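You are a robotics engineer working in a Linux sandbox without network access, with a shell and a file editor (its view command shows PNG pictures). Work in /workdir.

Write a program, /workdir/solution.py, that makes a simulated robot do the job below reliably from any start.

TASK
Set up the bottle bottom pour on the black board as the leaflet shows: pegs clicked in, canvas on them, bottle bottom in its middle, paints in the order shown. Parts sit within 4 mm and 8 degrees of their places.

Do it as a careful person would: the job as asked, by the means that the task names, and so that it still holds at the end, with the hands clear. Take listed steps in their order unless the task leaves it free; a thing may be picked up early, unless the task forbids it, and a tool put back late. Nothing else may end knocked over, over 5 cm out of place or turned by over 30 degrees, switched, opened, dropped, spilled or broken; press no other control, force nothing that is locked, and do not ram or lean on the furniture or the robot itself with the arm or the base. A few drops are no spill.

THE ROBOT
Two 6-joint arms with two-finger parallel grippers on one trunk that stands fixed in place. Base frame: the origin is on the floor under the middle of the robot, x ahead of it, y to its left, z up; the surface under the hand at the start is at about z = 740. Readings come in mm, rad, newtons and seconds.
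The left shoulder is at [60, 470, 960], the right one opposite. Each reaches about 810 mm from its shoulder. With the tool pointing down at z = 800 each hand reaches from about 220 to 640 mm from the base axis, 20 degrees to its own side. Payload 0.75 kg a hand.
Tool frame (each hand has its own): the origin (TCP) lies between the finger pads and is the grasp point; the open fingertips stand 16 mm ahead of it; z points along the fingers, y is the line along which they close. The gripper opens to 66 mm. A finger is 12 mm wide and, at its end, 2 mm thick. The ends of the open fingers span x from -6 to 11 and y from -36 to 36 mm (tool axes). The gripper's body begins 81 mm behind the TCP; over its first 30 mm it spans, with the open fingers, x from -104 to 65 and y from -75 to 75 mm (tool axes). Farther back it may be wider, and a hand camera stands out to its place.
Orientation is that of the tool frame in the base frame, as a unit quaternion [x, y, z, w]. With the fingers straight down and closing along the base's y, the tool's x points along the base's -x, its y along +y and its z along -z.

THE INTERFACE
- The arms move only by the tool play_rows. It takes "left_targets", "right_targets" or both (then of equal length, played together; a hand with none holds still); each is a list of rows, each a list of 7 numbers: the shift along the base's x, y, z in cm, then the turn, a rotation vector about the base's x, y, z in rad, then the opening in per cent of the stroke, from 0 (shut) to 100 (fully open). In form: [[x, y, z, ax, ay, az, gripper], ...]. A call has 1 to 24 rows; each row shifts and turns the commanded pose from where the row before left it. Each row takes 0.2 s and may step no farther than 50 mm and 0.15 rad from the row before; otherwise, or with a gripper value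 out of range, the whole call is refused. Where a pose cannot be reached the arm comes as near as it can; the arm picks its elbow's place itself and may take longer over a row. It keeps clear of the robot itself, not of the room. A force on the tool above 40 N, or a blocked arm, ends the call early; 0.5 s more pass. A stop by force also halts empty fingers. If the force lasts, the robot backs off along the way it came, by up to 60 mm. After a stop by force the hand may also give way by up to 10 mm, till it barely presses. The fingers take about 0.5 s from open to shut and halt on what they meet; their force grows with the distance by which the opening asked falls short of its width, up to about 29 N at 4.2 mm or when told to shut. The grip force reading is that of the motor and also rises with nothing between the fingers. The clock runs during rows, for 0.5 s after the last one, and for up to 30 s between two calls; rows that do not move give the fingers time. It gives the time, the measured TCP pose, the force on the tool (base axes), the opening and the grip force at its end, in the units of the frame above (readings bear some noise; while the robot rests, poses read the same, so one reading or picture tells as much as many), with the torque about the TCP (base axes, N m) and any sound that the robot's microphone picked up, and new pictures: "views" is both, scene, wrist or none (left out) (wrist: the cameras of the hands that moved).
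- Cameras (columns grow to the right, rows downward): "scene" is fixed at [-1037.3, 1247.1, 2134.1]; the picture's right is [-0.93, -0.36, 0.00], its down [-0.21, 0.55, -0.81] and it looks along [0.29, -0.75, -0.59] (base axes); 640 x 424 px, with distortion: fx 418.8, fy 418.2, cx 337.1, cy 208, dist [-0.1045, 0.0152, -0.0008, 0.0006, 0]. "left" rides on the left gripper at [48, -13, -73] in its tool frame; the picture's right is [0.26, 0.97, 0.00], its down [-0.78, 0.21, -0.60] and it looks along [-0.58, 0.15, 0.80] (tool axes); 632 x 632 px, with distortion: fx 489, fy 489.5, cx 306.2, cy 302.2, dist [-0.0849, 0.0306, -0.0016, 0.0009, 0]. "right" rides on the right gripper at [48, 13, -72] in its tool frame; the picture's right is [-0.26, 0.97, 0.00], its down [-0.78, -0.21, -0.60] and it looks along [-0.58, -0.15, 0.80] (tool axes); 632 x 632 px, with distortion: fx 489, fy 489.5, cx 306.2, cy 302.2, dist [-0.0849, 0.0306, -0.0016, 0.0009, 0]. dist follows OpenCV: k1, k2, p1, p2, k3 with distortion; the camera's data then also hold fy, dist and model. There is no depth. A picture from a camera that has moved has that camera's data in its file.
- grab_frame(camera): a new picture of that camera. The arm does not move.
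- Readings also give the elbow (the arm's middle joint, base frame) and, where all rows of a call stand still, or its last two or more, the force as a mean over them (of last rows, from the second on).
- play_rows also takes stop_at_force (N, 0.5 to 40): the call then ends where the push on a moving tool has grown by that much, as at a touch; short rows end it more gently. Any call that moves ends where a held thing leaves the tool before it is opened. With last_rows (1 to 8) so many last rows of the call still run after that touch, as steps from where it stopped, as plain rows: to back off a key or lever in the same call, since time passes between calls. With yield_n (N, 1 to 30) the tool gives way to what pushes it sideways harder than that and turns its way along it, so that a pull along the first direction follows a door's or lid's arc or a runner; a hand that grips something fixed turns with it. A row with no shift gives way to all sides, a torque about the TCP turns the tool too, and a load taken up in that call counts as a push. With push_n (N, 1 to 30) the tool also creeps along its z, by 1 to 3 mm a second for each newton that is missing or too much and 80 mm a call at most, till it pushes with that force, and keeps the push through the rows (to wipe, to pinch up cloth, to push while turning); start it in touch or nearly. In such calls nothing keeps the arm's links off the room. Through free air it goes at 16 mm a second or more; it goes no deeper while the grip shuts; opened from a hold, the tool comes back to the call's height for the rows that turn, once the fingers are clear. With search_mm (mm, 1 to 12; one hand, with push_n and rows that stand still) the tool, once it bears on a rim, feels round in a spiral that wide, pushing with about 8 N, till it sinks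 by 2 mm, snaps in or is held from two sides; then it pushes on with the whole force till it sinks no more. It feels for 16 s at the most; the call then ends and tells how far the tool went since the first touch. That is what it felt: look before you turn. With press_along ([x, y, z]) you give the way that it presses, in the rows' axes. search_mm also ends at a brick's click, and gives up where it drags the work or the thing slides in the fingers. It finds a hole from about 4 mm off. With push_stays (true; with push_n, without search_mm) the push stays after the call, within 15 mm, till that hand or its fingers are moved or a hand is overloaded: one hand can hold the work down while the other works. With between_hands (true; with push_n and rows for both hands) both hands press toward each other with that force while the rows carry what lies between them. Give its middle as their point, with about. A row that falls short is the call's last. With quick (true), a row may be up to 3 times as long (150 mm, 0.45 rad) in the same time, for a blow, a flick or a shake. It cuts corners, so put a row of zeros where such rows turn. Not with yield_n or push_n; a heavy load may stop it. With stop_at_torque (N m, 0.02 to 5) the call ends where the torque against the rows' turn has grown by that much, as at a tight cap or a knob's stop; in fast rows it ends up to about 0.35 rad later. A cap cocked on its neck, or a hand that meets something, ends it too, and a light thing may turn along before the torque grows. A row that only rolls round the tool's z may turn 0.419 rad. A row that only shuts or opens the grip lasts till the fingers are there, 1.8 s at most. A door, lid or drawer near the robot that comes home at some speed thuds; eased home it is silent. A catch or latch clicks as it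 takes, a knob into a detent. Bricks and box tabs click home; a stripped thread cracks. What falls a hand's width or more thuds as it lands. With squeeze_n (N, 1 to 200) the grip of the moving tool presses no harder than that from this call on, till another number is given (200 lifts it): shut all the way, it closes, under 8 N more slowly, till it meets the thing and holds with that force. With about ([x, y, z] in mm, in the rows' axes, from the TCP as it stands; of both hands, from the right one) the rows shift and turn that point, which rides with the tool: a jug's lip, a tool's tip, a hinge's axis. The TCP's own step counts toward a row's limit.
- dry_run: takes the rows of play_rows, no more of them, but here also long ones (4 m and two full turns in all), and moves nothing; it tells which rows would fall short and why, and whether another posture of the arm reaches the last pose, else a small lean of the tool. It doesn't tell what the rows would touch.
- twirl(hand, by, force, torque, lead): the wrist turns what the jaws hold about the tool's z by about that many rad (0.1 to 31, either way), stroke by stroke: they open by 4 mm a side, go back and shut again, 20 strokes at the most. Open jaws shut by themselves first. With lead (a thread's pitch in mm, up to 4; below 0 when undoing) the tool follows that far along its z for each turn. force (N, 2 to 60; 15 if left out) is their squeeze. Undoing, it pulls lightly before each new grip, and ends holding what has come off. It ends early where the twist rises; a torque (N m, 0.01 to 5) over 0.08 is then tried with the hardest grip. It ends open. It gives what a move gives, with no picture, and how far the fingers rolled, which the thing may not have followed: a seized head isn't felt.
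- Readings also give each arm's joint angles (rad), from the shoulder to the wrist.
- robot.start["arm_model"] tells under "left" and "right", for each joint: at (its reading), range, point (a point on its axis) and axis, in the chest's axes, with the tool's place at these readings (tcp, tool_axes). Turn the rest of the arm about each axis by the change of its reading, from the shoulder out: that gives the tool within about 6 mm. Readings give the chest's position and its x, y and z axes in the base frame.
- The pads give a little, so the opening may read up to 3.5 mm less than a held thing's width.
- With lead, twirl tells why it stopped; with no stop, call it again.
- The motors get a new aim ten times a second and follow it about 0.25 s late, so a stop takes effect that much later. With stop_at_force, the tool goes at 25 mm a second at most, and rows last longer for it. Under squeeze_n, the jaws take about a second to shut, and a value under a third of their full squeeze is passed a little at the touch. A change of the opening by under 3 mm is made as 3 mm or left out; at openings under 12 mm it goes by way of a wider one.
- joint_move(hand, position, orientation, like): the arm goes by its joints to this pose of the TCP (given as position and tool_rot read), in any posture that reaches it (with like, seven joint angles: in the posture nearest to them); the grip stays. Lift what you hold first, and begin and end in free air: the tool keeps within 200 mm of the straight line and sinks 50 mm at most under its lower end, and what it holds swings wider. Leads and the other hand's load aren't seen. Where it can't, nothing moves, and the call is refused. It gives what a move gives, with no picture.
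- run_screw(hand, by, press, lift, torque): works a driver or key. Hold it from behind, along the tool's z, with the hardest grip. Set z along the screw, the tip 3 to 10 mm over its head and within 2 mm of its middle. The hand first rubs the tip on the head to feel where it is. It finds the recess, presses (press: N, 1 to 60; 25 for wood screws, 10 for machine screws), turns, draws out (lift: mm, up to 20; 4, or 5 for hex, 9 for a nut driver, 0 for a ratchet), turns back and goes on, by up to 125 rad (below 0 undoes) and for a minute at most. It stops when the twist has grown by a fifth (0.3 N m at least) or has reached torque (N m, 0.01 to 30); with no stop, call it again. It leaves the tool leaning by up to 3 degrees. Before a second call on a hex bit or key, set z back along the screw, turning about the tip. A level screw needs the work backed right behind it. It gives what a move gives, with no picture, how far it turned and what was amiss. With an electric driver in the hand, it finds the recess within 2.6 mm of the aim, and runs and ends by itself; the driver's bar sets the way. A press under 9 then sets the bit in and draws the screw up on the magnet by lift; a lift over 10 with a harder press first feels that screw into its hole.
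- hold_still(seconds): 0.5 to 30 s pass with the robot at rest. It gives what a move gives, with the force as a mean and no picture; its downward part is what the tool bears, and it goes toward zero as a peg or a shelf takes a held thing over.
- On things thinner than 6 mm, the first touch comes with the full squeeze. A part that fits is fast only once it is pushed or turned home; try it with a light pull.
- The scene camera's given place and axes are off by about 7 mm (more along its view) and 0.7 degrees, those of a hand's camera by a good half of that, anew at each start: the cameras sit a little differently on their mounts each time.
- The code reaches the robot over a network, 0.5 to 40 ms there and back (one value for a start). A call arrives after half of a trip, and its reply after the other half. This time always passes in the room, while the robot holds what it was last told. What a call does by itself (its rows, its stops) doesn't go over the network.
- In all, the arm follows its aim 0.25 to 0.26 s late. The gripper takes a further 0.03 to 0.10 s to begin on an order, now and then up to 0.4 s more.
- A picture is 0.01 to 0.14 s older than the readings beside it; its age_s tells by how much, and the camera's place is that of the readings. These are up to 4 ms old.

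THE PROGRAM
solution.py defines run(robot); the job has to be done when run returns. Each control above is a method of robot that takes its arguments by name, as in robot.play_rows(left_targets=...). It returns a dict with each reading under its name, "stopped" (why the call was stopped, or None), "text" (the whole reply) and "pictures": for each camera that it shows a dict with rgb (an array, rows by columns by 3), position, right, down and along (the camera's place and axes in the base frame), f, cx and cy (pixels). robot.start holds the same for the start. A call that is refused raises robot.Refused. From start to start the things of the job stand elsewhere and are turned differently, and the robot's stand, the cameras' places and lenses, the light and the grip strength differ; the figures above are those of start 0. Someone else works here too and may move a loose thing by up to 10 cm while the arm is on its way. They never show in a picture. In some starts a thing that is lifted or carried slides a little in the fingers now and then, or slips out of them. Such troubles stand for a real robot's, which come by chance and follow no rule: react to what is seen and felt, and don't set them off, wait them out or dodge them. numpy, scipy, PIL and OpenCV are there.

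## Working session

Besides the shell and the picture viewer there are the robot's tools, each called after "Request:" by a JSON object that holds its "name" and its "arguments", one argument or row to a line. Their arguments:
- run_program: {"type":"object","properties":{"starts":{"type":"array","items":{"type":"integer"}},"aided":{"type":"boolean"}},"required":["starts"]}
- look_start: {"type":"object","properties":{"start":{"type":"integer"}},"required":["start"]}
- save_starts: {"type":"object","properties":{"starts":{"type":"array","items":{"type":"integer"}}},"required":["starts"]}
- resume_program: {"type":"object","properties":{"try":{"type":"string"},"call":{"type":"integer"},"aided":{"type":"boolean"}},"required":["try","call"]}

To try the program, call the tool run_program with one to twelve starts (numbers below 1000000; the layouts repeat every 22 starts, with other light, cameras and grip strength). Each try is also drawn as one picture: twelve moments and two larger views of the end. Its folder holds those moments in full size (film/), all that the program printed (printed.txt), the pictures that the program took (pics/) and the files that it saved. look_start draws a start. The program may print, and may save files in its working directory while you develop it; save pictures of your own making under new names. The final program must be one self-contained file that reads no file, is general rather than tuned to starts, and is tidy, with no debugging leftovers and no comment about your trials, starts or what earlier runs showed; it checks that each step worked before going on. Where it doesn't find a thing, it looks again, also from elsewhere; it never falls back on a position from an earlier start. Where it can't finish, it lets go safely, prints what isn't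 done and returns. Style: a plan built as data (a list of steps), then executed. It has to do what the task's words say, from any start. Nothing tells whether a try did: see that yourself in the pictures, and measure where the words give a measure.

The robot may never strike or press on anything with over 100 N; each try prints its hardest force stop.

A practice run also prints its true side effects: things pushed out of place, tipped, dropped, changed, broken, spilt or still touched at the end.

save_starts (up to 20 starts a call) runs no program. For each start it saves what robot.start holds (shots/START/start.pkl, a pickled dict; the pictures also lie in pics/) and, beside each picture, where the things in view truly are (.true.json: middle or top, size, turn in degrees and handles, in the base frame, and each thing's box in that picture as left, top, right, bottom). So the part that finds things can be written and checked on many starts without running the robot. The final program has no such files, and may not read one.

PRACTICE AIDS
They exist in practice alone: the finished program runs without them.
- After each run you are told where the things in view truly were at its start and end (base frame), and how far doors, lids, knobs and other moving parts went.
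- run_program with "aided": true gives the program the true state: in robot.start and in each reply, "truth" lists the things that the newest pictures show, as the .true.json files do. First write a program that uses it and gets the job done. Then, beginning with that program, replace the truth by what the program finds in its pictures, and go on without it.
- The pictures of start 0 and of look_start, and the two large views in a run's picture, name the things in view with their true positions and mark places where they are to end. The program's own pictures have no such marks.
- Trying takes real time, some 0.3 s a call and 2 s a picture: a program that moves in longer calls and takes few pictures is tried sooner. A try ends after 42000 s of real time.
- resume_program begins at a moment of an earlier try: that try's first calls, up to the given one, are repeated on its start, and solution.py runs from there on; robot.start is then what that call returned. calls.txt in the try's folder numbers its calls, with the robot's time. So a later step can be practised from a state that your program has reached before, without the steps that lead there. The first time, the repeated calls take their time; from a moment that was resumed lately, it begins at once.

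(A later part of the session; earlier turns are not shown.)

```bash
cd /workdir && cat d/log.py d/trace.py d/full.py d/body.py d/e1.py res.sh chk.py show.py ed.py; cat lib.py world.py
```

```text
# ---- development only: log of all calls
import pickle, time as _time, traceback, base64, io, os
np.set_printoptions(precision=1, suppress=True, linewidth=170)
_LOG = open('dev.txt', 'w')
def say(*a): print(*a, file=_LOG, flush=True)
class Spy:
    def __init__(s, robot):
        s._r = robot; s.start = robot.start; s.Refused = robot.Refused; s.log = []; s.views = []; s.tag = ''; s.n = 0; s.states = {}
    def __getattr__(s, name):
        f = getattr(s._r, name)
        def call(**k):
            s.n += 1
            try: r = f(**k)
            except s.Refused as e: say('#%d REFUSED' % s.n, name, str(e)[:200]); raise
            s.log.append((name, k, {a: b for a, b in r.items() if a != 'pictures'}, s.n, s.tag))
            extra = [l for l in r['text'].split('\n') if l.strip() and not l.startswith(('time', 'left_', 'right_', 'chest', 'picture', 'truth')) and 'allow a turn' not in l]
            if name != 'grab_frame' and (extra or r['stopped']): say('   #%d' % s.n, r['stopped'], '|'.join(extra)[:300])
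            return r
        return call
    def save(s, **extra):
        pickle.dump(dict(log=s.log, views=s.views, start={a: b for a, b in s.start.items() if a != 'pictures'}, **extra), open('log.pkl', 'wb'))
def _photograph(arm):
    r = arm.robot.grab_frame(camera=arm.hand); picture = r['pictures'][arm.hand]
    arm.robot.views.append(dict(hand=arm.hand, q=arm.q.copy(), gap=arm.gap, errors=arm.errors.copy(), tag=arm.robot.tag, call=arm.robot.n, truth=r.get('truth'),
                                meta={a: b for a, b in picture.items() if a != 'rgb'}))
    v = View(picture, arm.tool, arm.mount, arm.gap); v.number = len(arm.robot.views) - 1; v.truth = r.get('truth'); return v
Arm.photograph = _photograph
def fmt(d): return '[%.1f %.1f %.1f | %.1f %.1f %.1f]' % (*d[:3], *np.degrees(d[3:]))
def state_of(w):
    return dict(n=w.arms[0].robot.n, arms=[dict(errors=a.errors, aim=a.aim, trim=a.trim, opening=a.opening) for a in w.arms], parked=[a.hand for a in w.parked],
                board=w.scene.board, trays=w.scene.trays, fixtures=[(b.pose, b.half) for b in w.scene.fixtures], poses=[p.pose for p in w.scene.parts], order=getattr(w, 'order', None))
def checkpoint(w, name):
    say('== checkpoint', name, 'call', w.arms[0].robot.n); pickle.dump(state_of(w), open('state_%s.pkl' % name.replace(' ', '_'), 'wb'))
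def restore(w, S):
    for a, d in zip(w.arms, S['arms']): vars(a).update(d)
    w.arms[0].robot.n = S['n']; w.parked = {a for a in w.arms if a.hand in S['parked']}; w.scene = Scene(S['board']); w.scene.trays = S['trays']; w.surveyed = True
    w.scene.fixtures = [Block(*b) for b in S['fixtures']]; w.order = S['order']
    for p, P in zip(w.scene.parts, S['poses']): p.pose = P
MOVES = []
def _rec(name):
    f = getattr(Arm, name)
    def g(a, *x, **k):
        q0, aim0 = a.q.copy(), a.aim.copy(); r = f(a, *x, **k)
        MOVES.append(dict(kind=name, hand=a.hand, q0=q0, aim0=aim0, aims=np.array(x[0]) if x else None, aim=a.aim.copy(), q=a.q.copy(), n=a.robot.n, F=a.reply[a.hand + '_force'], t=a.reply['time'], opts=k)); return r
    setattr(Arm, name, g)
_rec('play'); _rec('swing')
def traced(cls, name, show):
    f = getattr(cls, name)
    def g(self, *a, **k):
        try: r = f(self, *a, **k)
        except Trouble:
            t = show(self, 'FAIL', *a, **k)
            if t: say(t)
            raise
        t = show(self, r, *a, **k)
        if t: say(t)
        return r
    setattr(cls, name, g)
def force(a): return np.array(a.reply[a.hand + '_force']).round()
VERBOSE = False
traced(Arm, 'glide', lambda a, r, goal, *x, **k: VERBOSE and '    #%d glide err %s F%s gap %.1f' % (a.robot.n, fmt(difference(a.tool, goal)), force(a), a.gap))
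traced(Arm, 'press', lambda a, r, goal, f: '  #%d press %d %s F%s' % (a.robot.n, f, difference(a.tool, goal)[:3], force(a)))
traced(Arm, 'grip', lambda a, r, o, *x, **k: o == 0 and '  #%d shut gap %.1f' % (a.robot.n, a.gap))
traced(Worker, 'approach', lambda w, r, a, goal, tol: (VERBOSE or norm(difference(a.tool, goal)[:3]) > tol + 0.3) and '  #%d approach err %s' % (a.robot.n, fmt(difference(a.tool, goal))))
LAST = []
_fit = Part.fit
def fit(*a, **k):
    r = _fit(*a, **k)
    if a[4][0] == 12: say('  v%d lying %s %d/%d' % (a[1][0].number, fmt(difference(r.pose, a[2])), r.hits, r.in_sight))
    LAST.append(r); del LAST[:-8]; return r
Part.fit = fit
def _confirmed(w, r, part, views, pose):
    for v in views: w.arms[0].robot.views[v.number]['part'] = (part.name, LAST[-1].pose)
    return '  v%d confirm %s %s %d/%d' % (views[0].number, r or '', fmt(difference(LAST[-1].pose, pose)), LAST[-1].hits, LAST[-1].in_sight)
traced(Lookout, 'confirm', _confirmed)
_inspect = Worker.inspect_grip
def inspect(w, part):
    before = inverse(w.grip); v = _inspect(w, part); f = best_fit(LAST[1:]); g = LAST[0]; say('  v%d in hand %s %d/%d (slid %d/%d) gap %.1f' % (v.number, fmt(difference(inverse(w.grip), before)), g.hits, g.in_sight, f.hits, f.in_sight, w.held[0].gap)); w.arms[0].robot.views[-1]['held'] = (part.name, inverse(w.grip)); return v
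Worker.inspect_grip = inspect
_marks = fit_markings
def fit_markings(views, guess, freedom, spans, covers):
    f = _marks(views, guess, freedom, spans, covers); d = difference(f.pose, guess)
    if covers and (VERBOSE or f.in_sight >= 25 and (f.share < 0.75 or norm(d[:3]) > 1)): say('  v%d board %s %d/%d' % (views[0].number, fmt(d), f.hits, f.in_sight))
    return f
def describe(h): return '%s g%d tilt %.0f cost %.1f' % (h.arm.hand, h.grips.width, 180 - np.degrees(lean(h.tool)), h.cost)
traced(Worker, 'locate', lambda w, r, part: part.pose is not None and '  v%d located %s lean %.0f' % (len(w.arms[0].robot.views) - 1, part.pose[:3, 3], np.degrees(lean(part.pose))))
_plan_move = plan_move
def plan_move(scene, arms, part, goal, held=None):
    a, b = _plan_move(scene, arms, part, goal, held); say(' plan', part.name, 'held' if held else describe(a), '->', describe(b), 'GOAL' if norm(b.pose[:3, 3] - goal[:3, 3]) < 1 else b.pose[:3, 3].round()); return a, b
def report(trouble): say('!!', trouble)
_Worker, _run = Worker, run
def wrap_tag(cls, name, tag, after=None):
    f = getattr(cls, name)
    def g(w, *a):
        w.arms[0].robot.tag = tag; t = _time.time(); r = f(w, *a)
        if after: after(w, r, *a)
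        return r
    setattr(cls, name, g)
wrap_tag(Lookout, 'calibrate', 'cal'); wrap_tag(Lookout, 'read_leaflet', 'leaflet', lambda w, r: setattr(w, 'order', r))
def _ready(w, r):
    for p in w.scene.parts: say(p.name, p.pose[:3, 3], np.degrees(lean(p.pose)).round())
    checkpoint(w, 'ready')
wrap_tag(Lookout, 'survey', 'survey', _ready)
DONE = set()
def _done(w, r, step):
    if step.part.name not in DONE:
        DONE.add(step.part.name); say('miss', np.round(step.part.miss(w.scene.board @ step.place), 2)); checkpoint(w, step.part.name)
wrap_tag(Worker, 'work_on', 'work', _done)
def run(robot):
    global Worker
    robot = Spy(robot); W = []; init = _Worker.__init__
    def keep(w, r):
        init(w, r); W.append(w)
        if 'STATE' in globals():
            restore(w, STATE); w.calibrate = w.survey = lambda: None; w.read_leaflet = lambda: w.order
    _Worker.__init__ = keep
    try: _run(robot)
    except Exception: say(traceback.format_exc()); print(traceback.format_exc()[-400:])
    finally:
        w = W[0]; say('END', _time.process_time()); robot.save(moves=MOVES, errors={a.hand: a.errors for a in w.arms}, board=w.scene and w.scene.board)
def run(robot):
    robot = Spy(robot); w = Worker(robot)
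    try:
        body(robot, w)
    except Exception:
        say(traceback.format_exc()); print(traceback.format_exc()[-600:])
    finally:
        robot.save(moves=MOVES, errors={a.hand: a.errors for a in w.arms}, board=w.scene and w.scene.board)
def body(robot, w):
    global VERBOSE
    restore(w, STATE); S = w.scene
    for step in make_plan(S, w.order):
        if w.in_place(step): continue
        w.work_on(step)
        say('miss', np.round(step.part.miss(S.board @ step.place), 2)); checkpoint(w, step.part.name)
    for a in w.arms: w.park(a)
#!/bin/bash
# res.sh RUN STATE dev...: solution.py that restores a checkpoint
cd /workdir; r=$1; s=$2; shift 2; ./build.sh log "$@" >/dev/null
python - <<PY
import base64,pickle
b=open('runs/$r/state_$s.pkl','rb').read()
open('solution.py','a').write("\nSTATE = pickle.loads(base64.b64decode(%r))\n"%base64.b64encode(b))
print('call',pickle.loads(b)['n'])
PY
"""chk.py RUNGLOB: troubles and true final errors"""
from lib import *
import collections,re
for r in runs(sys.argv[1]):
    D=open(r+'/dev.txt').read().split('\n'); L=pickle.load(open(r+'/log.pkl','rb')); T={}; pegs=[]
    for v in L['views']:
        for t in v['truth'] or []:
            T[t['name']]=t
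    n=int(r.split('start')[1]); o='%s L%d calls %d views %d '%(os.path.basename(r),n%22,L['log'][-1][3],len(L['views']))
    if 'black pouring board' in T:
        B=T['black pouring board']; F=inverse(shift(*B['centre'][:2],761)@turn(2,rad(B['yaw'])))
        G={'small blank canvas':(0,-52,32.5),'small bottle bottom':(0,-52,53.5),**{p+' paint pot':(58*(k-2),100,14) for k,p in enumerate(('navy','white','turquoise','green','yellow'))}}
        o+='err '+' '.join('%.1f'%norm(carry(F,T[k]['centre'])-g) if k in T else '?' for k,g in G.items())
    print(o,'snaps',sum('heard: snap' in d for d in D),'|',open(r+'/printed.txt').read().strip()[-150:].replace('\n',' '))
    C=collections.Counter(d[3:] for d in D if d.startswith('!!'))
    for k,c in C.items(): print('     ',c,k)
    for d in D:
        if 'heard' in d and 'snap' not in d: print('     ',d.strip()[:150])
"""show.py RUN scale cols v1 v2 ... [crop=x0,y0,size] [plain]: views with the markings and the part drawn in"""
from lib import *
L=load(sys.argv[1]); ims=[]; crop=[a for a in sys.argv if a.startswith('crop=')]; plain='plain' in sys.argv
S=Scene(L['board'])
for k in [int(a) for a in sys.argv[4:] if a.isdigit()]:
    v=L['views'][k]; w=view_of(L,v,False); im=np.ascontiguousarray(w.rgb)
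    if not plain:
        dots(im,w.project(MARKINGS.at(L['board']).points),(0,255,0))
        for key in ('held','part'):
          if key in v:
            p=[p for p in S.parts if p.name==v[key][0]][0]; P=w.tool@v[key][1] if key=='held' else v[key][1]
            dots(im,w.project(p.shape.outline(carry(inverse(P),w.eye)).at(P).points),(255,0,255) if key=='part' else (0,255,255),2)
    if crop: x,y,s=map(int,crop[0][5:].split(',')); im=np.ascontiguousarray(im[y:y+s,x:x+s])
    cv2.putText(im,str(k),(5,25),0,0.8,(255,0,255),2); ims.append(im)
tile(ims,int(sys.argv[3]),float(sys.argv[2]))
def sub(f,a,b,c=1):
    import glob
    f=glob.glob('/workdir/p/%s*.py'%f)[0] if len(f)==2 else f
    s=open(f).read(); assert a in s,(f,a); open(f,'w').write(s.replace(a,b,c))
def cut(f,a,b,new):
    import glob
    f=glob.glob('/workdir/p/%s*.py'%f)[0] if len(f)==2 else f
    s=open(f).read(); i=s.index(a); j=s.index(b,i+1) if b else len(s); open(f,'w').write(s[:i]+new+s[j:])
import glob,pickle,sys,json,os,time
for _f in sorted(glob.glob('/workdir/p/*.py')): exec(compile(open(_f).read(),_f,'exec'))
np.set_printoptions(precision=2, suppress=True, linewidth=200)
def runs(n): return sorted(glob.glob(f'/workdir/runs/{n}'))
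def load(run):
    run=run if run.startswith('/') else '/workdir/runs/'+run
    L=pickle.load(open(run+'/log.pkl','rb')); L['dir']=run
    F=sorted((f for f in glob.glob(run+'/pics/*.png') if not os.path.basename(f).startswith('000_')),key=lambda f:int(os.path.basename(f).split('_')[0]))
    for v,f in zip(L['views'],F[len(F)-len(L['views']):]): v['file']=f
    if os.path.exists(run+'/recal.pkl'): L.update(pickle.load(open(run+'/recal.pkl','rb')))
    return L
def fake_arm(hand,errors):
    a=Arm.__new__(Arm); a.hand=hand; a.foot=shift(*SHOULDERS[hand]); a.errors=errors; a.load=np.zeros((0,4)); a.opening=66.; return a
def view_of(L,v,final=True):
    a=fake_arm(v['hand'],L['errors'][v['hand']] if final else v['errors'])
    f=v['file']
    w=View(dict(v['meta'],rgb=cv2.imread(f)[...,::-1]),a.tool_at(v['q']),a.mount,v['gap']); w.hand=v['hand']; w.file=f; return w
def views_of(L,tag,hand=None): return [view_of(L,v) for v in L['views'] if v['tag']==tag and hand in (None,v['hand'])]
def tile(ims,cols,scale=1,out='v/a.png'):
    ims=[cv2.resize(np.ascontiguousarray(i),None,fx=scale,fy=scale,interpolation=cv2.INTER_AREA if scale<1 else cv2.INTER_CUBIC) if scale!=1 else i for i in ims]
    h=max(i.shape[0] for i in ims); w=max(i.shape[1] for i in ims); o=np.zeros((-(-len(ims)//cols)*h,cols*w,3),np.uint8)
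    for k,i in enumerate(ims):
        i=np.nan_to_num(i).clip(0,255).astype(np.uint8); i=i if i.ndim==3 else np.dstack([i]*3)
        o[k//cols*h:k//cols*h+i.shape[0],k%cols*w:k%cols*w+i.shape[1]]=i
    cv2.imwrite('/workdir/'+out,o[...,::-1])
def dots(im,px,col=(0,255,0),r=1):
    for u in px:
        if np.isfinite(u).all() and abs(u).max()<5000: cv2.circle(im,tuple(np.round(u*8).astype(int)),r*4,col,-1,cv2.LINE_AA,3)
    return im
def colour(rgb): return rgb
def truths(L):
    T={}
    for t in list(L['start'].get('truth') or [])+[t for v in L['views'] for t in (v['truth'] or [])]:
        k=(t['name'],)+tuple(t['centre'])
        if not any(o[0]==k[0] and norm(np.subtract(o[1:],k[1:]))<8 for o in T): T[k]=t
    B=[t for t in T.values() if 'black' in t['name']][0]
    A=L['board']@inverse(shift(B['centre'][0],B['centre'][1],761)@turn(2,rad(B['yaw'])))
    return [dict(t,at=carry(A,t['centre']),yw=rad(t['yaw'])+heading(A[:,0])) for t in T.values()]
def plane(view,pose,w,h,res,gridstep=None):
    x,y=np.meshgrid(np.arange(-w,w,res),np.arange(h,-h,-res)); im=np.nan_to_num(view.read(colour,carry(pose,np.stack([x,y,0*x],-1)))).clip(0,255).astype(np.uint8)
    return gridded(im,w,h,res,gridstep) if gridstep else im
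def gridded(im,w,h,res,g):
    im=np.ascontiguousarray(np.nan_to_num(im).clip(0,255).astype(np.uint8))
    for a in np.arange(-(w//g)*g,w,g):
        for b in np.arange(-(h//g)*g,h,g): cv2.circle(im,(round((a+w)/res),round((h-b)/res)),2 if a%(5*g)==0 and b%(5*g)==0 else 1,(255,0,255) if a==0 or b==0 else (0,200,0),-1)
    return im
def surveys(): return [r for r in runs('01[012]_*') if not r.endswith('start40')]
def tpose(t): return shift(*t['at'])@turn(2,t['yw'])@turn(1,rad(t['tilt']))
def pmap(f,items):
    import multiprocessing as mp
    with mp.Pool(2) as P: return P.map(f,items,1)
from lib import *
def world(run,fresh=False):
    L=load(run); arms=[fake_arm(h,L['errors'][h]) for h in SIDES]; S=Scene(L['board']); T=truths(L); V=views_of(L,'survey'); f=run+'/world.pkl'
    if fresh or not os.path.exists(f):
        w=Lookout.__new__(Lookout); w.scene=S; S.trays=find_trays(V)
        for p in S.parts: w.claim(p,p.find(S,V,MIDDLE,700))
        W=dict(trays=S.trays,pegs=[p.pose for p in S.pegs],dome=S.dome.pose,canvas=S.canvas.pose,**{k:p.pose for k,p in S.pots.items()})
        pickle.dump(W,open(f,'wb'))
    W=pickle.load(open(f,'rb')); S.trays=W['trays']; t=[t for t in T if 'leaflet' in t['name']][0]; S.add_leaflet(shift(*t['at'][:2],740)@turn(2,t['yw'])@shift(0,-97,0))
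    for p,P in zip(S.parts,W['pegs']+[W['canvas'],W['dome']]+[W[p] for p in PAINTS]): p.pose=S.rested(p,P)
    S.add_stand(); return S,arms
def good(): return [r for r in surveys() if not r.endswith('33')]
```

```bash
cd /workdir && cut -c1-200 runs/032_start47/dev.txt | head -220
```

```text
peg 1 [394.2 276.7 758.9] 89.0
peg 2 [373.3 182.4 758.8] 90.0
peg 3 [326.   97.4 750. ] 91.0
peg 4 [327.4 375.7 749.9] 92.0
canvas [511.3 244.4 787.2] 0.0
bottle bottom [ 344.1 -364.6  761.6] 0.0
navy paint [ 627.6 -347.7  760.8] 82.0
white paint [ 518.5 -425.1  775.1] 0.0
green paint [ 528.8 -309.   775.3] 1.0
turquoise paint [ 310.7 -465.4  775.2] 1.0
yellow paint [ 396.9 -447.2  775.2] 1.0
== checkpoint ready call 216
 plan peg 1 left g19 tilt 31 cost 1.8 -> left g19 tilt 58 cost 1.3 GOAL
  v45 confirm  [0.1 -0.4 -0.6 | -0.9 1.1 -0.5] 47/47
  v46 confirm  [0.3 0.0 -1.0 | 0.3 -0.3 0.0] 48/48
  v47 confirm  [-0.1 0.0 -0.9 | 0.0 -0.1 -0.5] 41/47
  #233 shut gap 17.4
  v48 in hand [-0.4 0.1 0.6 | -0.1 -0.1 0.2] 31/33 (slid 31/33) gap 17.4
  v49 in hand [-0.1 0.0 0.2 | -0.2 0.2 0.3] 34/36 (slid 33/33) gap 17.4
  v50 in hand [-0.0 0.0 0.1 | -0.0 0.1 0.1] 34/36 (slid 33/33) gap 17.4
  #250 approach err [-0.3 0.3 -1.7 | 0.4 -0.3 -0.1]
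  #252 press 8 [-0.1 -0.3  4.1] F[-2.  1. 15.]
  #253 press 15 [ 0.  -0.4  3.2] F[-5.  6. 21.]
   #254 None heard: snap
  #254 press 22 [-0.   0.5 -2.1] F[-4.  5. 26.]
  v51 confirm  [-0.3 1.2 0.7 | 0.9 1.9 -0.0] 55/60
  v51 board [-0.4 0.9 0.0 | 0.0 0.0 -0.1] 392/394
miss [1.4 0. ]
== checkpoint peg 1 call 271
 plan peg 2 left g35 tilt 0 cost 4.3 -> left g35 tilt 0 cost 0.9 [360.   0. 770.]
  v53 confirm  [0.6 -0.8 -0.7 | 1.2 0.3 -0.8] 45/45
  v54 confirm  [0.0 0.1 -0.6 | -0.0 -0.0 -0.0] 46/46
  v55 confirm  [-0.2 0.0 -0.9 | 0.5 0.1 -0.2] 43/44
  #288 shut gap 33.9
  v56 in hand [-0.2 0.1 0.7 | -0.0 -0.0 -0.1] 30/32 (slid 33/35) gap 33.9
  v57 in hand [-0.2 0.1 0.5 | -0.0 0.0 -0.1] 31/32 (slid 32/33) gap 33.9
  v58 in hand [-0.1 0.1 0.1 | -0.0 0.0 0.0] 30/32 (slid 34/35) gap 33.9
  v59 confirm  [-1.0 0.1 0.1 | -0.3 0.2 -0.5] 94/95
 plan peg 2 left g19 tilt 52 cost 0.3 -> left g19 tilt 38 cost 0.2 GOAL
  v61 confirm  [-0.3 -0.9 -0.6 | -2.9 1.7 -0.4] 31/33
  v62 confirm  [0.1 0.1 -1.2 | 1.1 -0.7 -0.4] 40/41
  v63 confirm  [-0.7 -2.0 -0.8 | -0.1 -0.0 -1.3] 30/41
  #326 shut gap 17.3
  v64 in hand [0.9 0.9 0.2 | 1.0 -0.1 0.8] 20/22 (slid 25/25) gap 17.3
  v65 in hand [1.3 -0.3 1.0 | 0.1 0.3 0.1] 21/22 (slid 29/31) gap 17.3
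  v66 in hand [0.0 -0.1 0.1 | 0.2 0.2 0.2] 21/22 (slid 29/31) gap 17.3
  #342 press 8 [0.1 0.1 3. ] F[-10.  10.  18.]
  #343 press 15 [0.1 0.  2.3] F[ 1.  1. 22.]
   #344 None heard: snap
  #344 press 22 [-0.3  0.2 -1.3] F[ 2. -2. 23.]
  v67 confirm  [0.8 0.4 0.9 | -1.6 1.6 0.0] 64/67
miss [1.2 0. ]
== checkpoint peg 2 call 356
 plan peg 3 left g19 tilt 20 cost 3.1 -> left g19 tilt 5 cost 1.8 [360.   0. 770.]
  v69 confirm  [-0.1 -0.3 -0.5 | 0.5 0.8 0.1] 45/45
  v70 confirm  [0.2 -0.1 -0.4 | -0.7 -1.1 0.2] 44/44
  v71 confirm  [0.2 0.1 -0.2 | -0.5 -0.7 0.2] 37/40
  #370 shut gap 17.3
  v72 in hand [-0.2 0.1 -0.3 | 0.1 -0.1 0.6] 27/28 (slid 27/28) gap 17.3
  v73 in hand [0.0 -0.0 -0.0 | 0.0 -0.0 0.1] 28/28 (slid 28/28) gap 17.3
  v74 in hand [0.0 -0.0 0.1 | 0.0 0.1 0.1] 28/28 (slid 28/28) gap 17.3
  v75 confirm  [-1.7 -0.2 -0.4 | 0.2 -0.1 0.2] 93/93
 plan peg 3 left g19 tilt 56 cost 0.4 -> left g19 tilt 34 cost 0.1 GOAL
  v77 confirm  [-0.6 -0.7 -0.5 | 1.5 -0.8 1.5] 23/23
  v78 confirm  [0.5 -0.1 -1.2 | -3.7 2.1 -2.3] 41/41
  v79 confirm FAIL [-3.3 -6.8 -1.2 | -2.3 1.1 -4.5] 32/40
!! the peg 3 is not where it was thought to be
  v81 located [358.4  -0.2 770.6] lean 90
 plan peg 3 left g19 tilt 56 cost 0.4 -> left g19 tilt 34 cost 0.1 GOAL
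  v82 confirm  [0.2 0.3 -0.6 | -4.0 2.3 0.4] 24/25
  v83 confirm  [-0.1 -1.2 -1.7 | 2.6 -1.6 -1.1] 40/41
  v84 confirm FAIL [-3.2 -7.2 -1.2 | -2.7 1.4 -5.4] 30/36
!! the peg 3 is not where it was thought to be
  v86 located [358.3  -0.  770.5] lean 90
 plan peg 3 left g19 tilt 56 cost 0.4 -> left g19 tilt 34 cost 0.1 GOAL
  v87 confirm  [-0.1 -0.5 -0.6 | 1.7 -1.0 1.6] 24/24
  v88 confirm  [0.1 -0.4 -1.0 | -3.6 2.0 -2.6] 39/40
  v89 confirm  [-1.7 -2.9 -1.3 | -1.8 1.0 -1.0] 23/38
  #458 shut gap 17.3
  v90 in hand [0.0 1.7 0.6 | 0.7 -0.8 0.5] 17/20 (slid 24/25) gap 17.3
  v91 in hand [1.2 0.9 4.6 | -1.0 12.8 -0.4] 19/27 (slid 28/28) gap 17.3
!! the peg 3 has slid in the fingers
  v92 in hand [-0.1 0.2 0.2 | -0.4 0.4 -0.2] 28/30 (slid 29/31) gap 17.3
 plan peg 3 held -> left g19 tilt 22 cost 1.1 GOAL
  v93 in hand [-0.1 0.1 0.2 | -0.6 0.3 -0.2] 29/31 (slid 29/31) gap 17.3
  v94 in hand [-0.0 0.1 0.1 | -0.6 0.2 -0.2] 28/31 (slid 28/31) gap 17.3
  #486 press 8 [0.2 1.  2.4] F[-0. -1. 17.]
  #487 press 15 [ 0.4 -1.   1.9] F[-9. 17. 20.]
  #488 press 22 [ 0.2 -2.3  0.1] F[-5. 12. 23.]
  #489 press 29 [-0.5 -2.1 -2.2] F[  8. -17.  29.]
  v95 confirm FAIL [-0.4 -6.8 -0.7 | -3.4 -9.0 -0.0] 19/59
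!! the peg 3 is not where it was thought to be
  v98 located [ 337.5 -146.3  770.7] lean 88
 plan peg 3 right g19 tilt 58 cost 0.4 -> right g19 tilt 30 cost 0.1 GOAL
  v99 confirm  [-0.5 0.1 -0.3 | -1.2 -0.1 -1.6] 23/23
  v100 confirm  [0.1 0.4 -0.8 | 4.5 0.1 2.4] 38/39
  v101 confirm  [1.0 5.4 -0.0 | 0.8 -0.0 2.6] 28/39
  #532 shut gap 17.3
  v102 in hand [0.2 -0.0 -0.3 | 0.3 0.3 0.1] 18/20 (slid 20/20) gap 17.3
#536 REFUSED joint_move it found no way there; nothing moved
  v103 in hand [1.4 -2.1 2.4 | 0.2 9.5 0.2] 17/19 (slid 27/27) gap 17.3
!! the peg 3 has slid in the fingers
  v104 in hand [-0.1 -0.2 0.2 | 0.3 0.3 0.1] 27/28 (slid 27/27) gap 17.3
 plan peg 3 held -> right g19 tilt 20 cost 0.0 GOAL
  v105 in hand [-0.1 -0.1 0.3 | 0.5 0.2 0.2] 27/28 (slid 28/28) gap 17.3
  v106 in hand [-0.0 -0.1 0.2 | 0.2 0.4 0.1] 28/28 (slid 27/27) gap 17.3
  #557 press 8 [ 0.2 -0.6  2.8] F[ 6.  8. 18.]
  #558 press 15 [-0.1 -0.9  1.4] F[-8. -9. 21.]
  #559 press 22 [-0.3 -1.5 -0.4] F[-7. -7. 27.]
  #560 press 29 [ -2.7  -7.  -13. ] F[-4. -5. 24.]
  v107 confirm FAIL [-3.5 6.6 -0.1 | 0.4 -4.8 0.0] 4/59
!! the peg 3 is not where it was thought to be
  v110 located [ 326.6 -144.4  770.5] lean 90
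 plan peg 3 right g19 tilt 56 cost 0.3 -> right g19 tilt 34 cost 0.1 GOAL
  v111 confirm  [-0.4 0.3 -0.3 | 3.7 -2.8 -0.7] 26/27
  v112 confirm  [0.6 0.5 -1.3 | -2.2 1.6 0.7] 39/41
  v113 confirm  [3.7 3.4 -0.9 | 1.3 -1.1 2.9] 31/40
  #596 shut gap 17.3
  v114 in hand [2.1 -0.3 -2.6 | -0.1 0.1 -0.1] 16/20 (slid 22/23) gap 17.3
  v115 in hand [0.2 -0.2 -0.4 | -0.0 -0.3 -0.0] 21/23 (slid 28/28) gap 17.3
  v116 in hand [0.1 0.0 -0.2 | -0.0 -0.1 -0.0] 21/22 (slid 28/28) gap 17.3
  #613 press 8 [-0.1 -0.2  2.4] F[-6. -6. 17.]
  #614 press 15 [-0.  -0.1  1.9] F[-0. -0. 21.]
   #615 None heard: snap
  #615 press 22 [-0.4 -1.  -2.7] F[-6. -9. 26.]
  v117 confirm  [-0.6 1.5 0.9 | 1.6 3.3 -0.0] 59/69
  v117 board [-0.3 1.2 0.0 | 0.0 0.0 -0.0] 234/235
miss [1.9 0.1]
== checkpoint peg 3 call 627
 plan peg 4 left g19 tilt 42 cost 0.2 -> left g19 tilt 50 cost 0.3 GOAL
  v119 confirm  [-0.1 0.8 -0.9 | 1.5 2.7 2.1] 31/32
  v120 confirm  [1.2 -0.5 -1.1 | -1.9 -3.4 -1.3] 42/44
  v121 confirm  [0.0 0.3 -1.8 | 0.3 0.5 -0.1] 32/40
  #646 shut gap 17.3
  v122 in hand [1.1 0.2 1.0 | 0.2 0.5 0.2] 18/20 (slid 18/20) gap 17.3
  v123 in hand [0.0 0.1 0.2 | -0.0 0.2 -0.0] 20/20 (slid 30/32) gap 17.3
  v124 in hand [0.2 3.2 15.2 | -1.0 25.7 -1.0] 20/21 (slid 32/32) gap 17.3
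!! the peg 4 has slid in the fingers
  v125 in hand [-0.1 0.1 0.3 | -0.5 0.2 -0.2] 32/33 (slid 32/32) gap 17.3
 plan peg 4 held -> left g19 tilt 23 cost 0.1 GOAL
  v126 in hand [-0.1 0.0 0.3 | -0.1 0.2 -0.0] 33/33 (slid 31/32) gap 17.3
  v127 in hand [-0.1 0.0 0.3 | -0.1 0.0 -0.1] 33/33 (slid 31/32) gap 17.3
  #674 press 8 [-2.   2.9 -5.3] F[ 2. -1. 10.]
  #675 press 15 [-2.   2.3 -5.6] F[-5.  6. 15.]
  #676 press 22 [-2.1  1.8 -6. ] F[-3.  4. 19.]
  #677 press 29 [-1.9  0.9 -6.6] F[-1. -0. 24.]
  v128 confirm FAIL [1.7 -4.6 -0.3 | -3.4 2.8 -0.0] 20/56
!! the peg 4 is not where it was thought to be
  v131 located [336.6  -7.8 770.5] lean 90
 plan peg 4 right g19 tilt 32 cost 0.2 -> right g19 tilt 58 cost 0.4 GOAL
  v132 confirm  [0.8 0.6 -0.4 | -2.5 -0.3 0.2] 47/47
  v133 confirm  [-0.1 -0.2 -0.3 | 0.6 0.1 -0.1] 47/47
  v134 confirm  [-0.0 0.2 -0.6 | 0.6 0.0 -0.8] 44/47
  #714 shut gap 17.4
  v135 in hand [-0.1 0.3 0.5 | 0.0 0.3 -0.1] 31/31 (slid 31/32) gap 17.3
#717 REFUSED joint_move it found no way there; nothing moved
#719 REFUSED joint_move it found no way there; nothing moved
  v136 in hand [-0.1 -0.0 0.4 | -0.1 0.1 0.1] 29/31 (slid 29/31) gap 17.3
  v137 in hand [-0.2 -0.1 0.3 | 0.0 -0.0 -0.1] 29/31 (slid 30/32) gap 17.3
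  v137 board [-0.4 -0.1 0.0 | 0.0 0.0 0.0] 35/48
   #730 None heard: snap
  #730 press 8 [-0.4 -0.5  0.8] F[ 3.  4. 12.]
  v138 confirm  [0.4 -0.4 1.5 | 0.7 0.5 0.0] 73/80
  v138 board [1.0 0.2 0.0 | 0.0 0.0 0.2] 227/227
miss [1.6 0. ]
== checkpoint peg 4 call 743
 plan canvas left g17 tilt 68 cost 2.4 -> left g17 tilt 64 cost 2.7 GOAL
  v140 confirm  [0.9 -0.3 -0.3 | -0.3 -0.6 1.6] 42/54
  v141 confirm  [1.5 -2.1 0.0 | -0.8 -1.7 2.7] 38/53
  v142 confirm  [-1.7 0.9 0.2 | 0.1 0.9 -2.2] 43/57
  #762 shut gap 21.4
  v143 in hand [10.4 -1.2 -6.4 | 1.0 3.5 1.1] 25/44 (slid 36/43) gap 16.2
#767 REFUSED joint_move it found no way there; nothing moved
#770 REFUSED joint_move it found no way there; nothing moved
  v144 in hand [-0.0 0.1 -0.1 | -0.3 0.2 -0.3] 43/45 (slid 40/45) gap 16.2
  #781 shut gap 16.8
  v145 lying [6.7 -6.7 0.2 | 0.1 -0.1 -1.2] 47/53
  v146 lying [0.7 -0.4 0.2 | -0.1 0.2 0.2] 48/54
  v147 confirm  [0.1 -0.4 0.9 | 0.4 -0.2 0.7] 261/266
miss [1. 0.]
== checkpoint canvas call 807
 plan bottle bottom right g57 tilt 0 cost 0.1 -> right g57 tilt 0 cost 1.6 GOAL
  v149 confirm  [0.1 0.3 -0.0 | 1.3 -0.4 0.4] 43/46
  v150 confirm  [-0.2 0.1 -0.1 | 0.3 -0.3 0.3] 36/45
  v151 confirm  [-0.1 0.1 -0.1 | 2.7 0.3 1.6] 31/43
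  #826 shut gap 53.9
  v152 in hand [0.1 0.2 0.2 | -0.1 -0.2 -0.4] 28/43 (slid 30/43) gap 53.9
  v153 in hand [-0.3 0.1 0.1 | -0.3 0.0 0.1] 26/42 (slid 29/43) gap 53.9
  v154 in hand [-0.1 0.0 0.2 | -0.2 0.0 -0.1] 26/42 (slid 28/43) gap 53.9
  v155 confirm  [0.0 0.4 1.2 | 0.0 -0.3 -1.3] 95/95
miss [1.3 0. ]
== checkpoint bottle bottom call 856
 plan navy paint right g42 tilt 23 cost 0.2 -> right g42 tilt 22 cost 0.2 [324.  48. 782.]
  v157 confirm  [-0.8 -0.0 -0.4 | 0.1 -0.6 0.6] 31/32
  v158 confirm  [-0.6 0.0 -0.4 | -0.5 1.4 -0.4] 36/39
  v159 confirm  [1.8 0.5 -0.6 | -0.8 2.4 -1.1] 44/46
  #871 shut gap 40.2
  v160 in hand [0.9 0.3 1.1 | 0.0 1.2 0.0] 32/33 (slid 29/33) gap 40.2
  v161 in hand [-2.6 -0.7 7.0 | 0.6 -8.9 1.9] 17/34 (slid 27/34) gap 39.7
!! the navy paint has slid in the fingers
  v162 in hand [-0.1 0.0 0.1 | 0.0 0.1 0.4] 25/34 (slid 25/34) gap 39.7
 plan navy paint held -> right g42 tilt 14 cost 0.0 [324.  48. 782.]
  v163 in hand [0.0 0.1 -0.0 | 0.0 0.0 0.4] 27/34 (slid 27/34) gap 39.7
  v164 in hand [-0.1 -0.1 0.1 | -0.0 0.0 -0.2] 25/34 (slid 25/33) gap 39.7
  v165 confirm FAIL [-0.0 -0.5 0.4 | 9.4 -0.2 2.0] 37/98
!! the navy paint is not where it was thought to be
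  v168 located [324.   42.4 782.6] lean 85
 plan navy paint left g42 tilt 51 cost 0.5 -> left g42 tilt 34 cost 0.3 GOAL
  v169 confirm  [0.3 -0.2 -0.6 | 1.3 -0.0 0.6] 35/37
  v170 confirm  [-0.6 -0.7 -0.1 | -0.5 0.2 -2.2] 40/42
  v171 confirm  [0.7 -0.7 0.4 | -1.8 -0.3 2.2] 40/45
  #929 shut gap 40.0
  v172 in hand [1.2 0.2 0.8 | 0.3 -1.0 0.2] 38/39 (slid 39/40) gap 40.0
#932 REFUSED joint_move it found no way there; nothing moved
  v173 in hand [-0.0 0.1 0.1 | -0.0 0.0 -0.0] 37/39 (slid 37/39) gap 40.0
  v174 in hand [-0.0 0.0 0.0 | -0.1 0.0 -0.1] 35/39 (slid 35/39) gap 40.0
  v175 confirm  [-0.7 0.4 0.6 | 2.6 2.2 0.0] 107/116
miss [1.  0.1]
== checkpoint navy paint call 955
 plan white paint right g47 tilt 30 cost 0.1 -> right g47 tilt 30 cost 0.5 GOAL
```

```bash
cd /workdir && cut -c1-200 runs/032_start47/dev.txt | tail -n +221 | awk 'NR<=110'
```

```text
  v177 confirm  [-0.9 0.8 -0.1 | 0.2 2.0 0.0] 29/30
  v178 confirm  [-1.3 0.5 -0.1 | 0.7 3.4 0.0] 30/30
  v179 confirm  [0.2 0.3 -0.1 | 0.8 0.1 -0.1] 27/27
  #973 shut gap 46.1
  v180 in hand [-1.3 0.2 3.3 | 0.5 1.7 0.3] 12/22 (slid 22/22) gap 46.1
  v181 in hand [0.1 -0.1 -0.6 | 0.1 -0.1 0.0] 22/22 (slid 22/22) gap 46.1
  v182 in hand [0.0 0.0 -0.1 | 0.2 -0.2 0.1] 22/22 (slid 21/22) gap 46.1
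  #984 approach err [4.0 1.4 4.9 | 0.8 -0.8 -0.6]
!! something is in the way of the right hand
  v183 in hand [0.2 -0.5 -0.9 | -0.2 0.2 -0.1] 17/22 (slid 20/21) gap 45.1
 plan white paint held -> right g47 tilt 28 cost 0.8 GOAL
  v184 in hand [0.3 -0.3 -0.5 | 0.1 0.0 0.1] 18/22 (slid 19/21) gap 45.1
  #991 approach err [-2.9 -3.6 0.8 | -0.8 1.0 -0.4]
!! something is in the way of the right hand
  v185 in hand [-0.4 -0.2 -0.6 | 0.2 0.3 0.1] 20/22 (slid 20/21) gap 44.6
 plan white paint held -> right g47 tilt 28 cost 0.9 GOAL
  v186 in hand [0.1 -0.1 -0.2 | 0.2 -0.1 0.1] 17/22 (slid 19/21) gap 44.6
  v187 in hand [-0.0 -0.0 -0.0 | 0.5 -0.0 0.2] 20/22 (slid 21/21) gap 44.6
  #1006 approach err [2.2 2.4 6.7 | 0.3 -0.4 -0.3]
!! something is in the way of the right hand
  v188 in hand [-0.1 -0.2 0.5 | -0.1 -0.1 -0.0] 18/22 (slid 21/23) gap 44.5
 plan white paint held -> right g47 tilt 28 cost 0.8 GOAL
  v189 in hand [-0.1 -0.1 0.0 | 0.1 -0.0 0.1] 17/22 (slid 19/21) gap 44.5
  v190 in hand [-0.2 0.1 0.2 | 0.5 0.0 0.3] 19/22 (slid 21/21) gap 44.5
  #1018 approach err [2.1 1.9 5.9 | 0.5 -0.6 0.5]
!! something is in the way of the right hand
  v191 in hand [-0.1 -0.2 0.1 | -0.0 -0.1 -0.0] 19/22 (slid 21/23) gap 44.5
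 plan white paint held -> right g47 tilt 28 cost 0.8 GOAL
  v192 in hand [-0.0 0.1 -0.0 | 0.5 -0.0 0.3] 18/22 (slid 21/23) gap 44.5
!! something is in the way of the right hand
  v193 in hand [-0.1 -0.0 -0.0 | 0.3 -0.0 0.1] 17/22 (slid 19/21) gap 44.5
 plan white paint held -> right g47 tilt 29 cost 0.8 GOAL
  v194 in hand [0.2 -0.3 -0.1 | -0.2 -0.1 -0.1] 19/22 (slid 20/22) gap 44.5
  v195 in hand [-0.1 0.0 0.1 | 0.4 0.0 0.2] 19/22 (slid 20/21) gap 44.5
  #1038 approach err [2.9 2.0 5.5 | 0.5 -0.7 0.0]
!! something is in the way of the right hand
  v196 in hand [0.0 -0.2 -0.1 | -0.0 -0.1 -0.0] 19/22 (slid 20/23) gap 44.3
 plan white paint held -> right g47 tilt 29 cost 0.8 GOAL
  v197 in hand [-0.0 0.1 -0.0 | 0.4 -0.0 0.2] 20/22 (slid 18/20) gap 44.3
  v198 in hand [-0.0 -0.1 -0.0 | 0.2 -0.0 0.1] 19/22 (slid 20/21) gap 44.3
  #1054 approach err [0.5 0.7 6.5 | 0.3 -0.3 0.2]
!! something is in the way of the right hand
  v199 in hand [-0.1 -0.1 0.1 | -0.0 -0.1 -0.0] 19/22 (slid 19/23) gap 44.3
 plan white paint held -> right g47 tilt 29 cost 0.7 GOAL
  v200 in hand [0.1 -0.1 -0.1 | 0.0 -0.0 0.0] 17/22 (slid 21/23) gap 44.3
  #1060 approach err [-0.1 0.5 15.2 | -0.4 0.2 0.1]
!! something is in the way of the right hand
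  v201 in hand [-0.1 0.0 0.0 | 0.2 -0.0 0.1] 19/22 (slid 20/21) gap 44.3
 plan white paint held -> right g47 tilt 29 cost 0.7 GOAL
  v202 in hand [-3.5 0.2 -5.9 | 2.2 -17.4 -0.3] 18/22 (slid 23/23) gap 44.3
!! the white paint has slid in the fingers
  v203 in hand [0.0 -0.2 -0.1 | 0.2 -0.1 0.2] 21/23 (slid 21/21) gap 44.3
 plan white paint held -> right g47 tilt 47 cost 1.1 GOAL
  v204 in hand [0.1 -0.1 -0.1 | -0.0 -0.1 -0.1] 17/23 (slid 20/23) gap 44.3
  v205 in hand [-0.1 -0.0 0.0 | 0.3 -0.1 0.3] 21/23 (slid 21/23) gap 44.3
  v206 confirm  [-1.4 -1.9 -0.2 | -1.3 -0.3 -0.0] 57/65
miss [2.4 0. ]
== checkpoint white paint call 1089
 plan turquoise paint right g47 tilt 29 cost 0.1 -> right g47 tilt 30 cost 0.1 GOAL
  v208 confirm  [-0.9 0.8 -0.1 | 0.8 1.6 0.0] 54/54
  v209 confirm  [-0.9 1.1 -0.1 | 1.4 2.0 0.0] 54/54
  v210 confirm  [-0.0 -0.2 -0.1 | -0.1 0.4 0.0] 50/51
  #1103 shut gap 45.0
  v211 in hand [0.4 0.1 1.6 | 0.0 -1.2 0.0] 39/42 (slid 42/43) gap 45.0
  v212 in hand [-1.0 -0.2 -1.4 | 0.1 1.3 0.1] 41/42 (slid 40/42) gap 43.8
  v213 in hand [0.3 -0.2 -0.2 | 0.4 0.3 0.2] 41/41 (slid 41/42) gap 43.8
  #1117 approach err [3.2 1.3 8.8 | 0.7 -0.5 -0.3]
!! something is in the way of the right hand
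  v214 in hand [-0.1 -0.1 -0.7 | 0.5 0.8 0.3] 40/41 (slid 41/43) gap 43.7
 plan turquoise paint held -> right g47 tilt 29 cost 0.1 GOAL
  v215 in hand [0.1 -0.1 0.1 | 0.2 0.3 0.1] 40/42 (slid 40/43) gap 43.7
  v216 in hand [0.3 -0.2 -0.1 | 0.3 0.4 0.2] 40/41 (slid 43/43) gap 43.7
  #1130 approach err [2.4 1.0 8.6 | 0.6 -0.7 -0.1]
!! something is in the way of the right hand
  v217 in hand [-0.4 0.1 -0.2 | 0.4 0.9 0.2] 34/41 (slid 38/41) gap 43.7
 plan turquoise paint held -> right g47 tilt 27 cost 0.1 GOAL
  v218 in hand [3.4 -0.4 0.3 | 1.0 8.6 0.9] 32/41 (slid 38/41) gap 43.7
!! the turquoise paint has slid in the fingers
  v219 in hand [-0.0 -0.2 0.0 | 0.5 0.0 0.2] 37/41 (slid 38/41) gap 43.7
 plan turquoise paint held -> right g47 tilt 19 cost 0.3 GOAL
  v220 in hand [-0.0 -0.3 0.1 | 0.6 0.1 0.2] 41/41 (slid 41/41) gap 43.7
  v221 in hand [-0.0 0.1 -0.1 | 0.1 0.6 0.1] 40/41 (slid 40/41) gap 42.6
  v222 confirm  [-0.4 1.4 0.4 | -1.4 1.9 -0.0] 102/114
miss [1.5 0. ]
== checkpoint turquoise paint call 1160
 plan green paint right g47 tilt 21 cost 0.1 -> right g47 tilt 20 cost 0.0 GOAL
  v224 confirm  [1.3 -0.7 -0.1 | 0.4 -1.7 0.0] 52/57
  v225 confirm  [0.2 -0.0 -0.1 | -0.1 0.2 -0.0] 61/65
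  v226 confirm  [-1.2 0.8 -1.1 | 0.2 0.4 0.0] 68/69
  #1178 shut gap 45.1
  v227 in hand [0.4 -0.9 0.6 | 2.2 -0.6 -0.8] 51/61 (slid 51/61) gap 45.3
  v228 in hand [0.2 0.2 -0.3 | -0.1 0.1 0.0] 52/61 (slid 51/61) gap 45.3
  v229 in hand [0.0 -0.1 -0.2 | 0.1 -0.1 -0.0] 48/61 (slid 42/57) gap 45.1
  v230 confirm  [1.0 -0.5 -0.2 | -1.9 2.0 -0.0] 104/115
miss [1.1 0.1]
== checkpoint green paint call 1203
 plan yellow paint right g47 tilt 10 cost 0.0 -> right g47 tilt 10 cost 0.0 GOAL
  v232 confirm  [-1.2 0.6 -0.1 | -0.2 1.9 0.0] 55/56
  v233 confirm  [-1.0 0.8 -0.0 | 1.7 1.9 -0.1] 58/58
  v234 confirm  [-0.7 -0.2 -0.1 | -0.2 2.1 0.1] 56/58
  #1217 shut gap 45.6
  v235 in hand [-0.0 0.1 1.5 | 1.1 -0.0 0.2] 44/45 (slid 46/46) gap 45.6
  v236 in hand [-0.1 -0.2 0.2 | 0.6 -0.1 0.1] 42/46 (slid 42/46) gap 45.4
  v237 in hand [-0.1 -0.2 -0.0 | 0.4 -0.2 0.1] 42/46 (slid 41/46) gap 45.4
  v238 confirm  [-1.4 -0.0 0.2 | -0.1 1.3 -0.0] 104/112
miss [1.4 0. ]
== checkpoint yellow paint call 1241
  v240 confirm  [0.9 0.3 0.1 | 0.1 0.4 -0.1] 472/507
  v240 confirm  [0.3 0.7 -0.3 | 0.3 0.4 0.3] 173/177
  v240 confirm  [0.8 -0.9 -0.5 | -3.7 -1.2 0.1] 196/225
```

```bash
cd /workdir && grep -n -B6 -A3 "in the way" runs/032_start48/dev.txt | cut -c1-200; grep -c "" runs/032_start48/dev.txt; grep "^!!" runs/032_start48/dev.txt; cat runs/032_start47/printed.txt; ls runs/032_start47 | head -30
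```

```text
40-  #409 approach err [0.3 0.0 4.9 | 0.3 0.2 0.6]
41-  v79 confirm  [-0.7 -0.1 -1.4 | -0.0 1.3 -0.7] 35/40
42-  #411 shut gap 17.4
43-  v80 in hand [0.9 0.1 0.7 | 0.7 0.2 1.1] 21/22 (slid 22/22) gap 17.4
44-  v81 in hand [0.1 -0.2 0.2 | 0.6 0.2 0.9] 23/23 (slid 24/24) gap 17.4
45-  #420 approach err [-1.8 3.2 3.9 | 1.0 0.7 0.4]
46:!! something is in the way of the left hand
47-  v82 in hand [-0.1 -0.0 0.1 | 0.3 0.1 0.4] 23/23 (slid 25/25) gap 17.4
48- plan peg 2 held -> left g19 tilt 58 cost 0.4 GOAL
49-  v83 in hand [0.0 -0.0 0.0 | 0.0 -0.1 0.1] 20/22 (slid 25/30) gap 17.4
50-  #427 approach err [-0.4 1.0 8.5 | 0.7 0.2 0.4]
51:!! something is in the way of the left hand
52-  v84 in hand [-0.0 0.0 0.0 | -0.1 -0.0 -0.1] 19/22 (slid 24/28) gap 17.4
53- plan peg 2 held -> left g19 tilt 58 cost 0.4 GOAL
54-  v85 in hand [-0.0 -0.1 0.1 | 0.1 -0.0 0.2] 20/23 (slid 24/27) gap 17.4
246
!! something is in the way of the left hand
!! something is in the way of the left hand
!! the peg 3 is not where it was thought to be
!! the peg 4 is not where it was thought to be
!! the turquoise paint has slid in the fingers
The pour is set up.
calls.txt
dev.txt
film
film.png
log.pkl
pics
printed.txt
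solution.py
state_bottle_bottom.pkl
state_canvas.pkl
state_green_paint.pkl
state_navy_paint.pkl
state_peg_1.pkl
state_peg_2.pkl
state_peg_3.pkl
state_peg_4.pkl
state_ready.pkl
state_turquoise_paint.pkl
state_white_paint.pkl
state_yellow_paint.pkl
```

```bash
cd /workdir && python show.py 032_start47 0.62 4 181 182 183 186 187 213 214 216 && cp v/a.png v/b.png && python show.py 032_start47 0.62 4 77 78 79 89 90 91 93 94 
```

```text
(no output)
```

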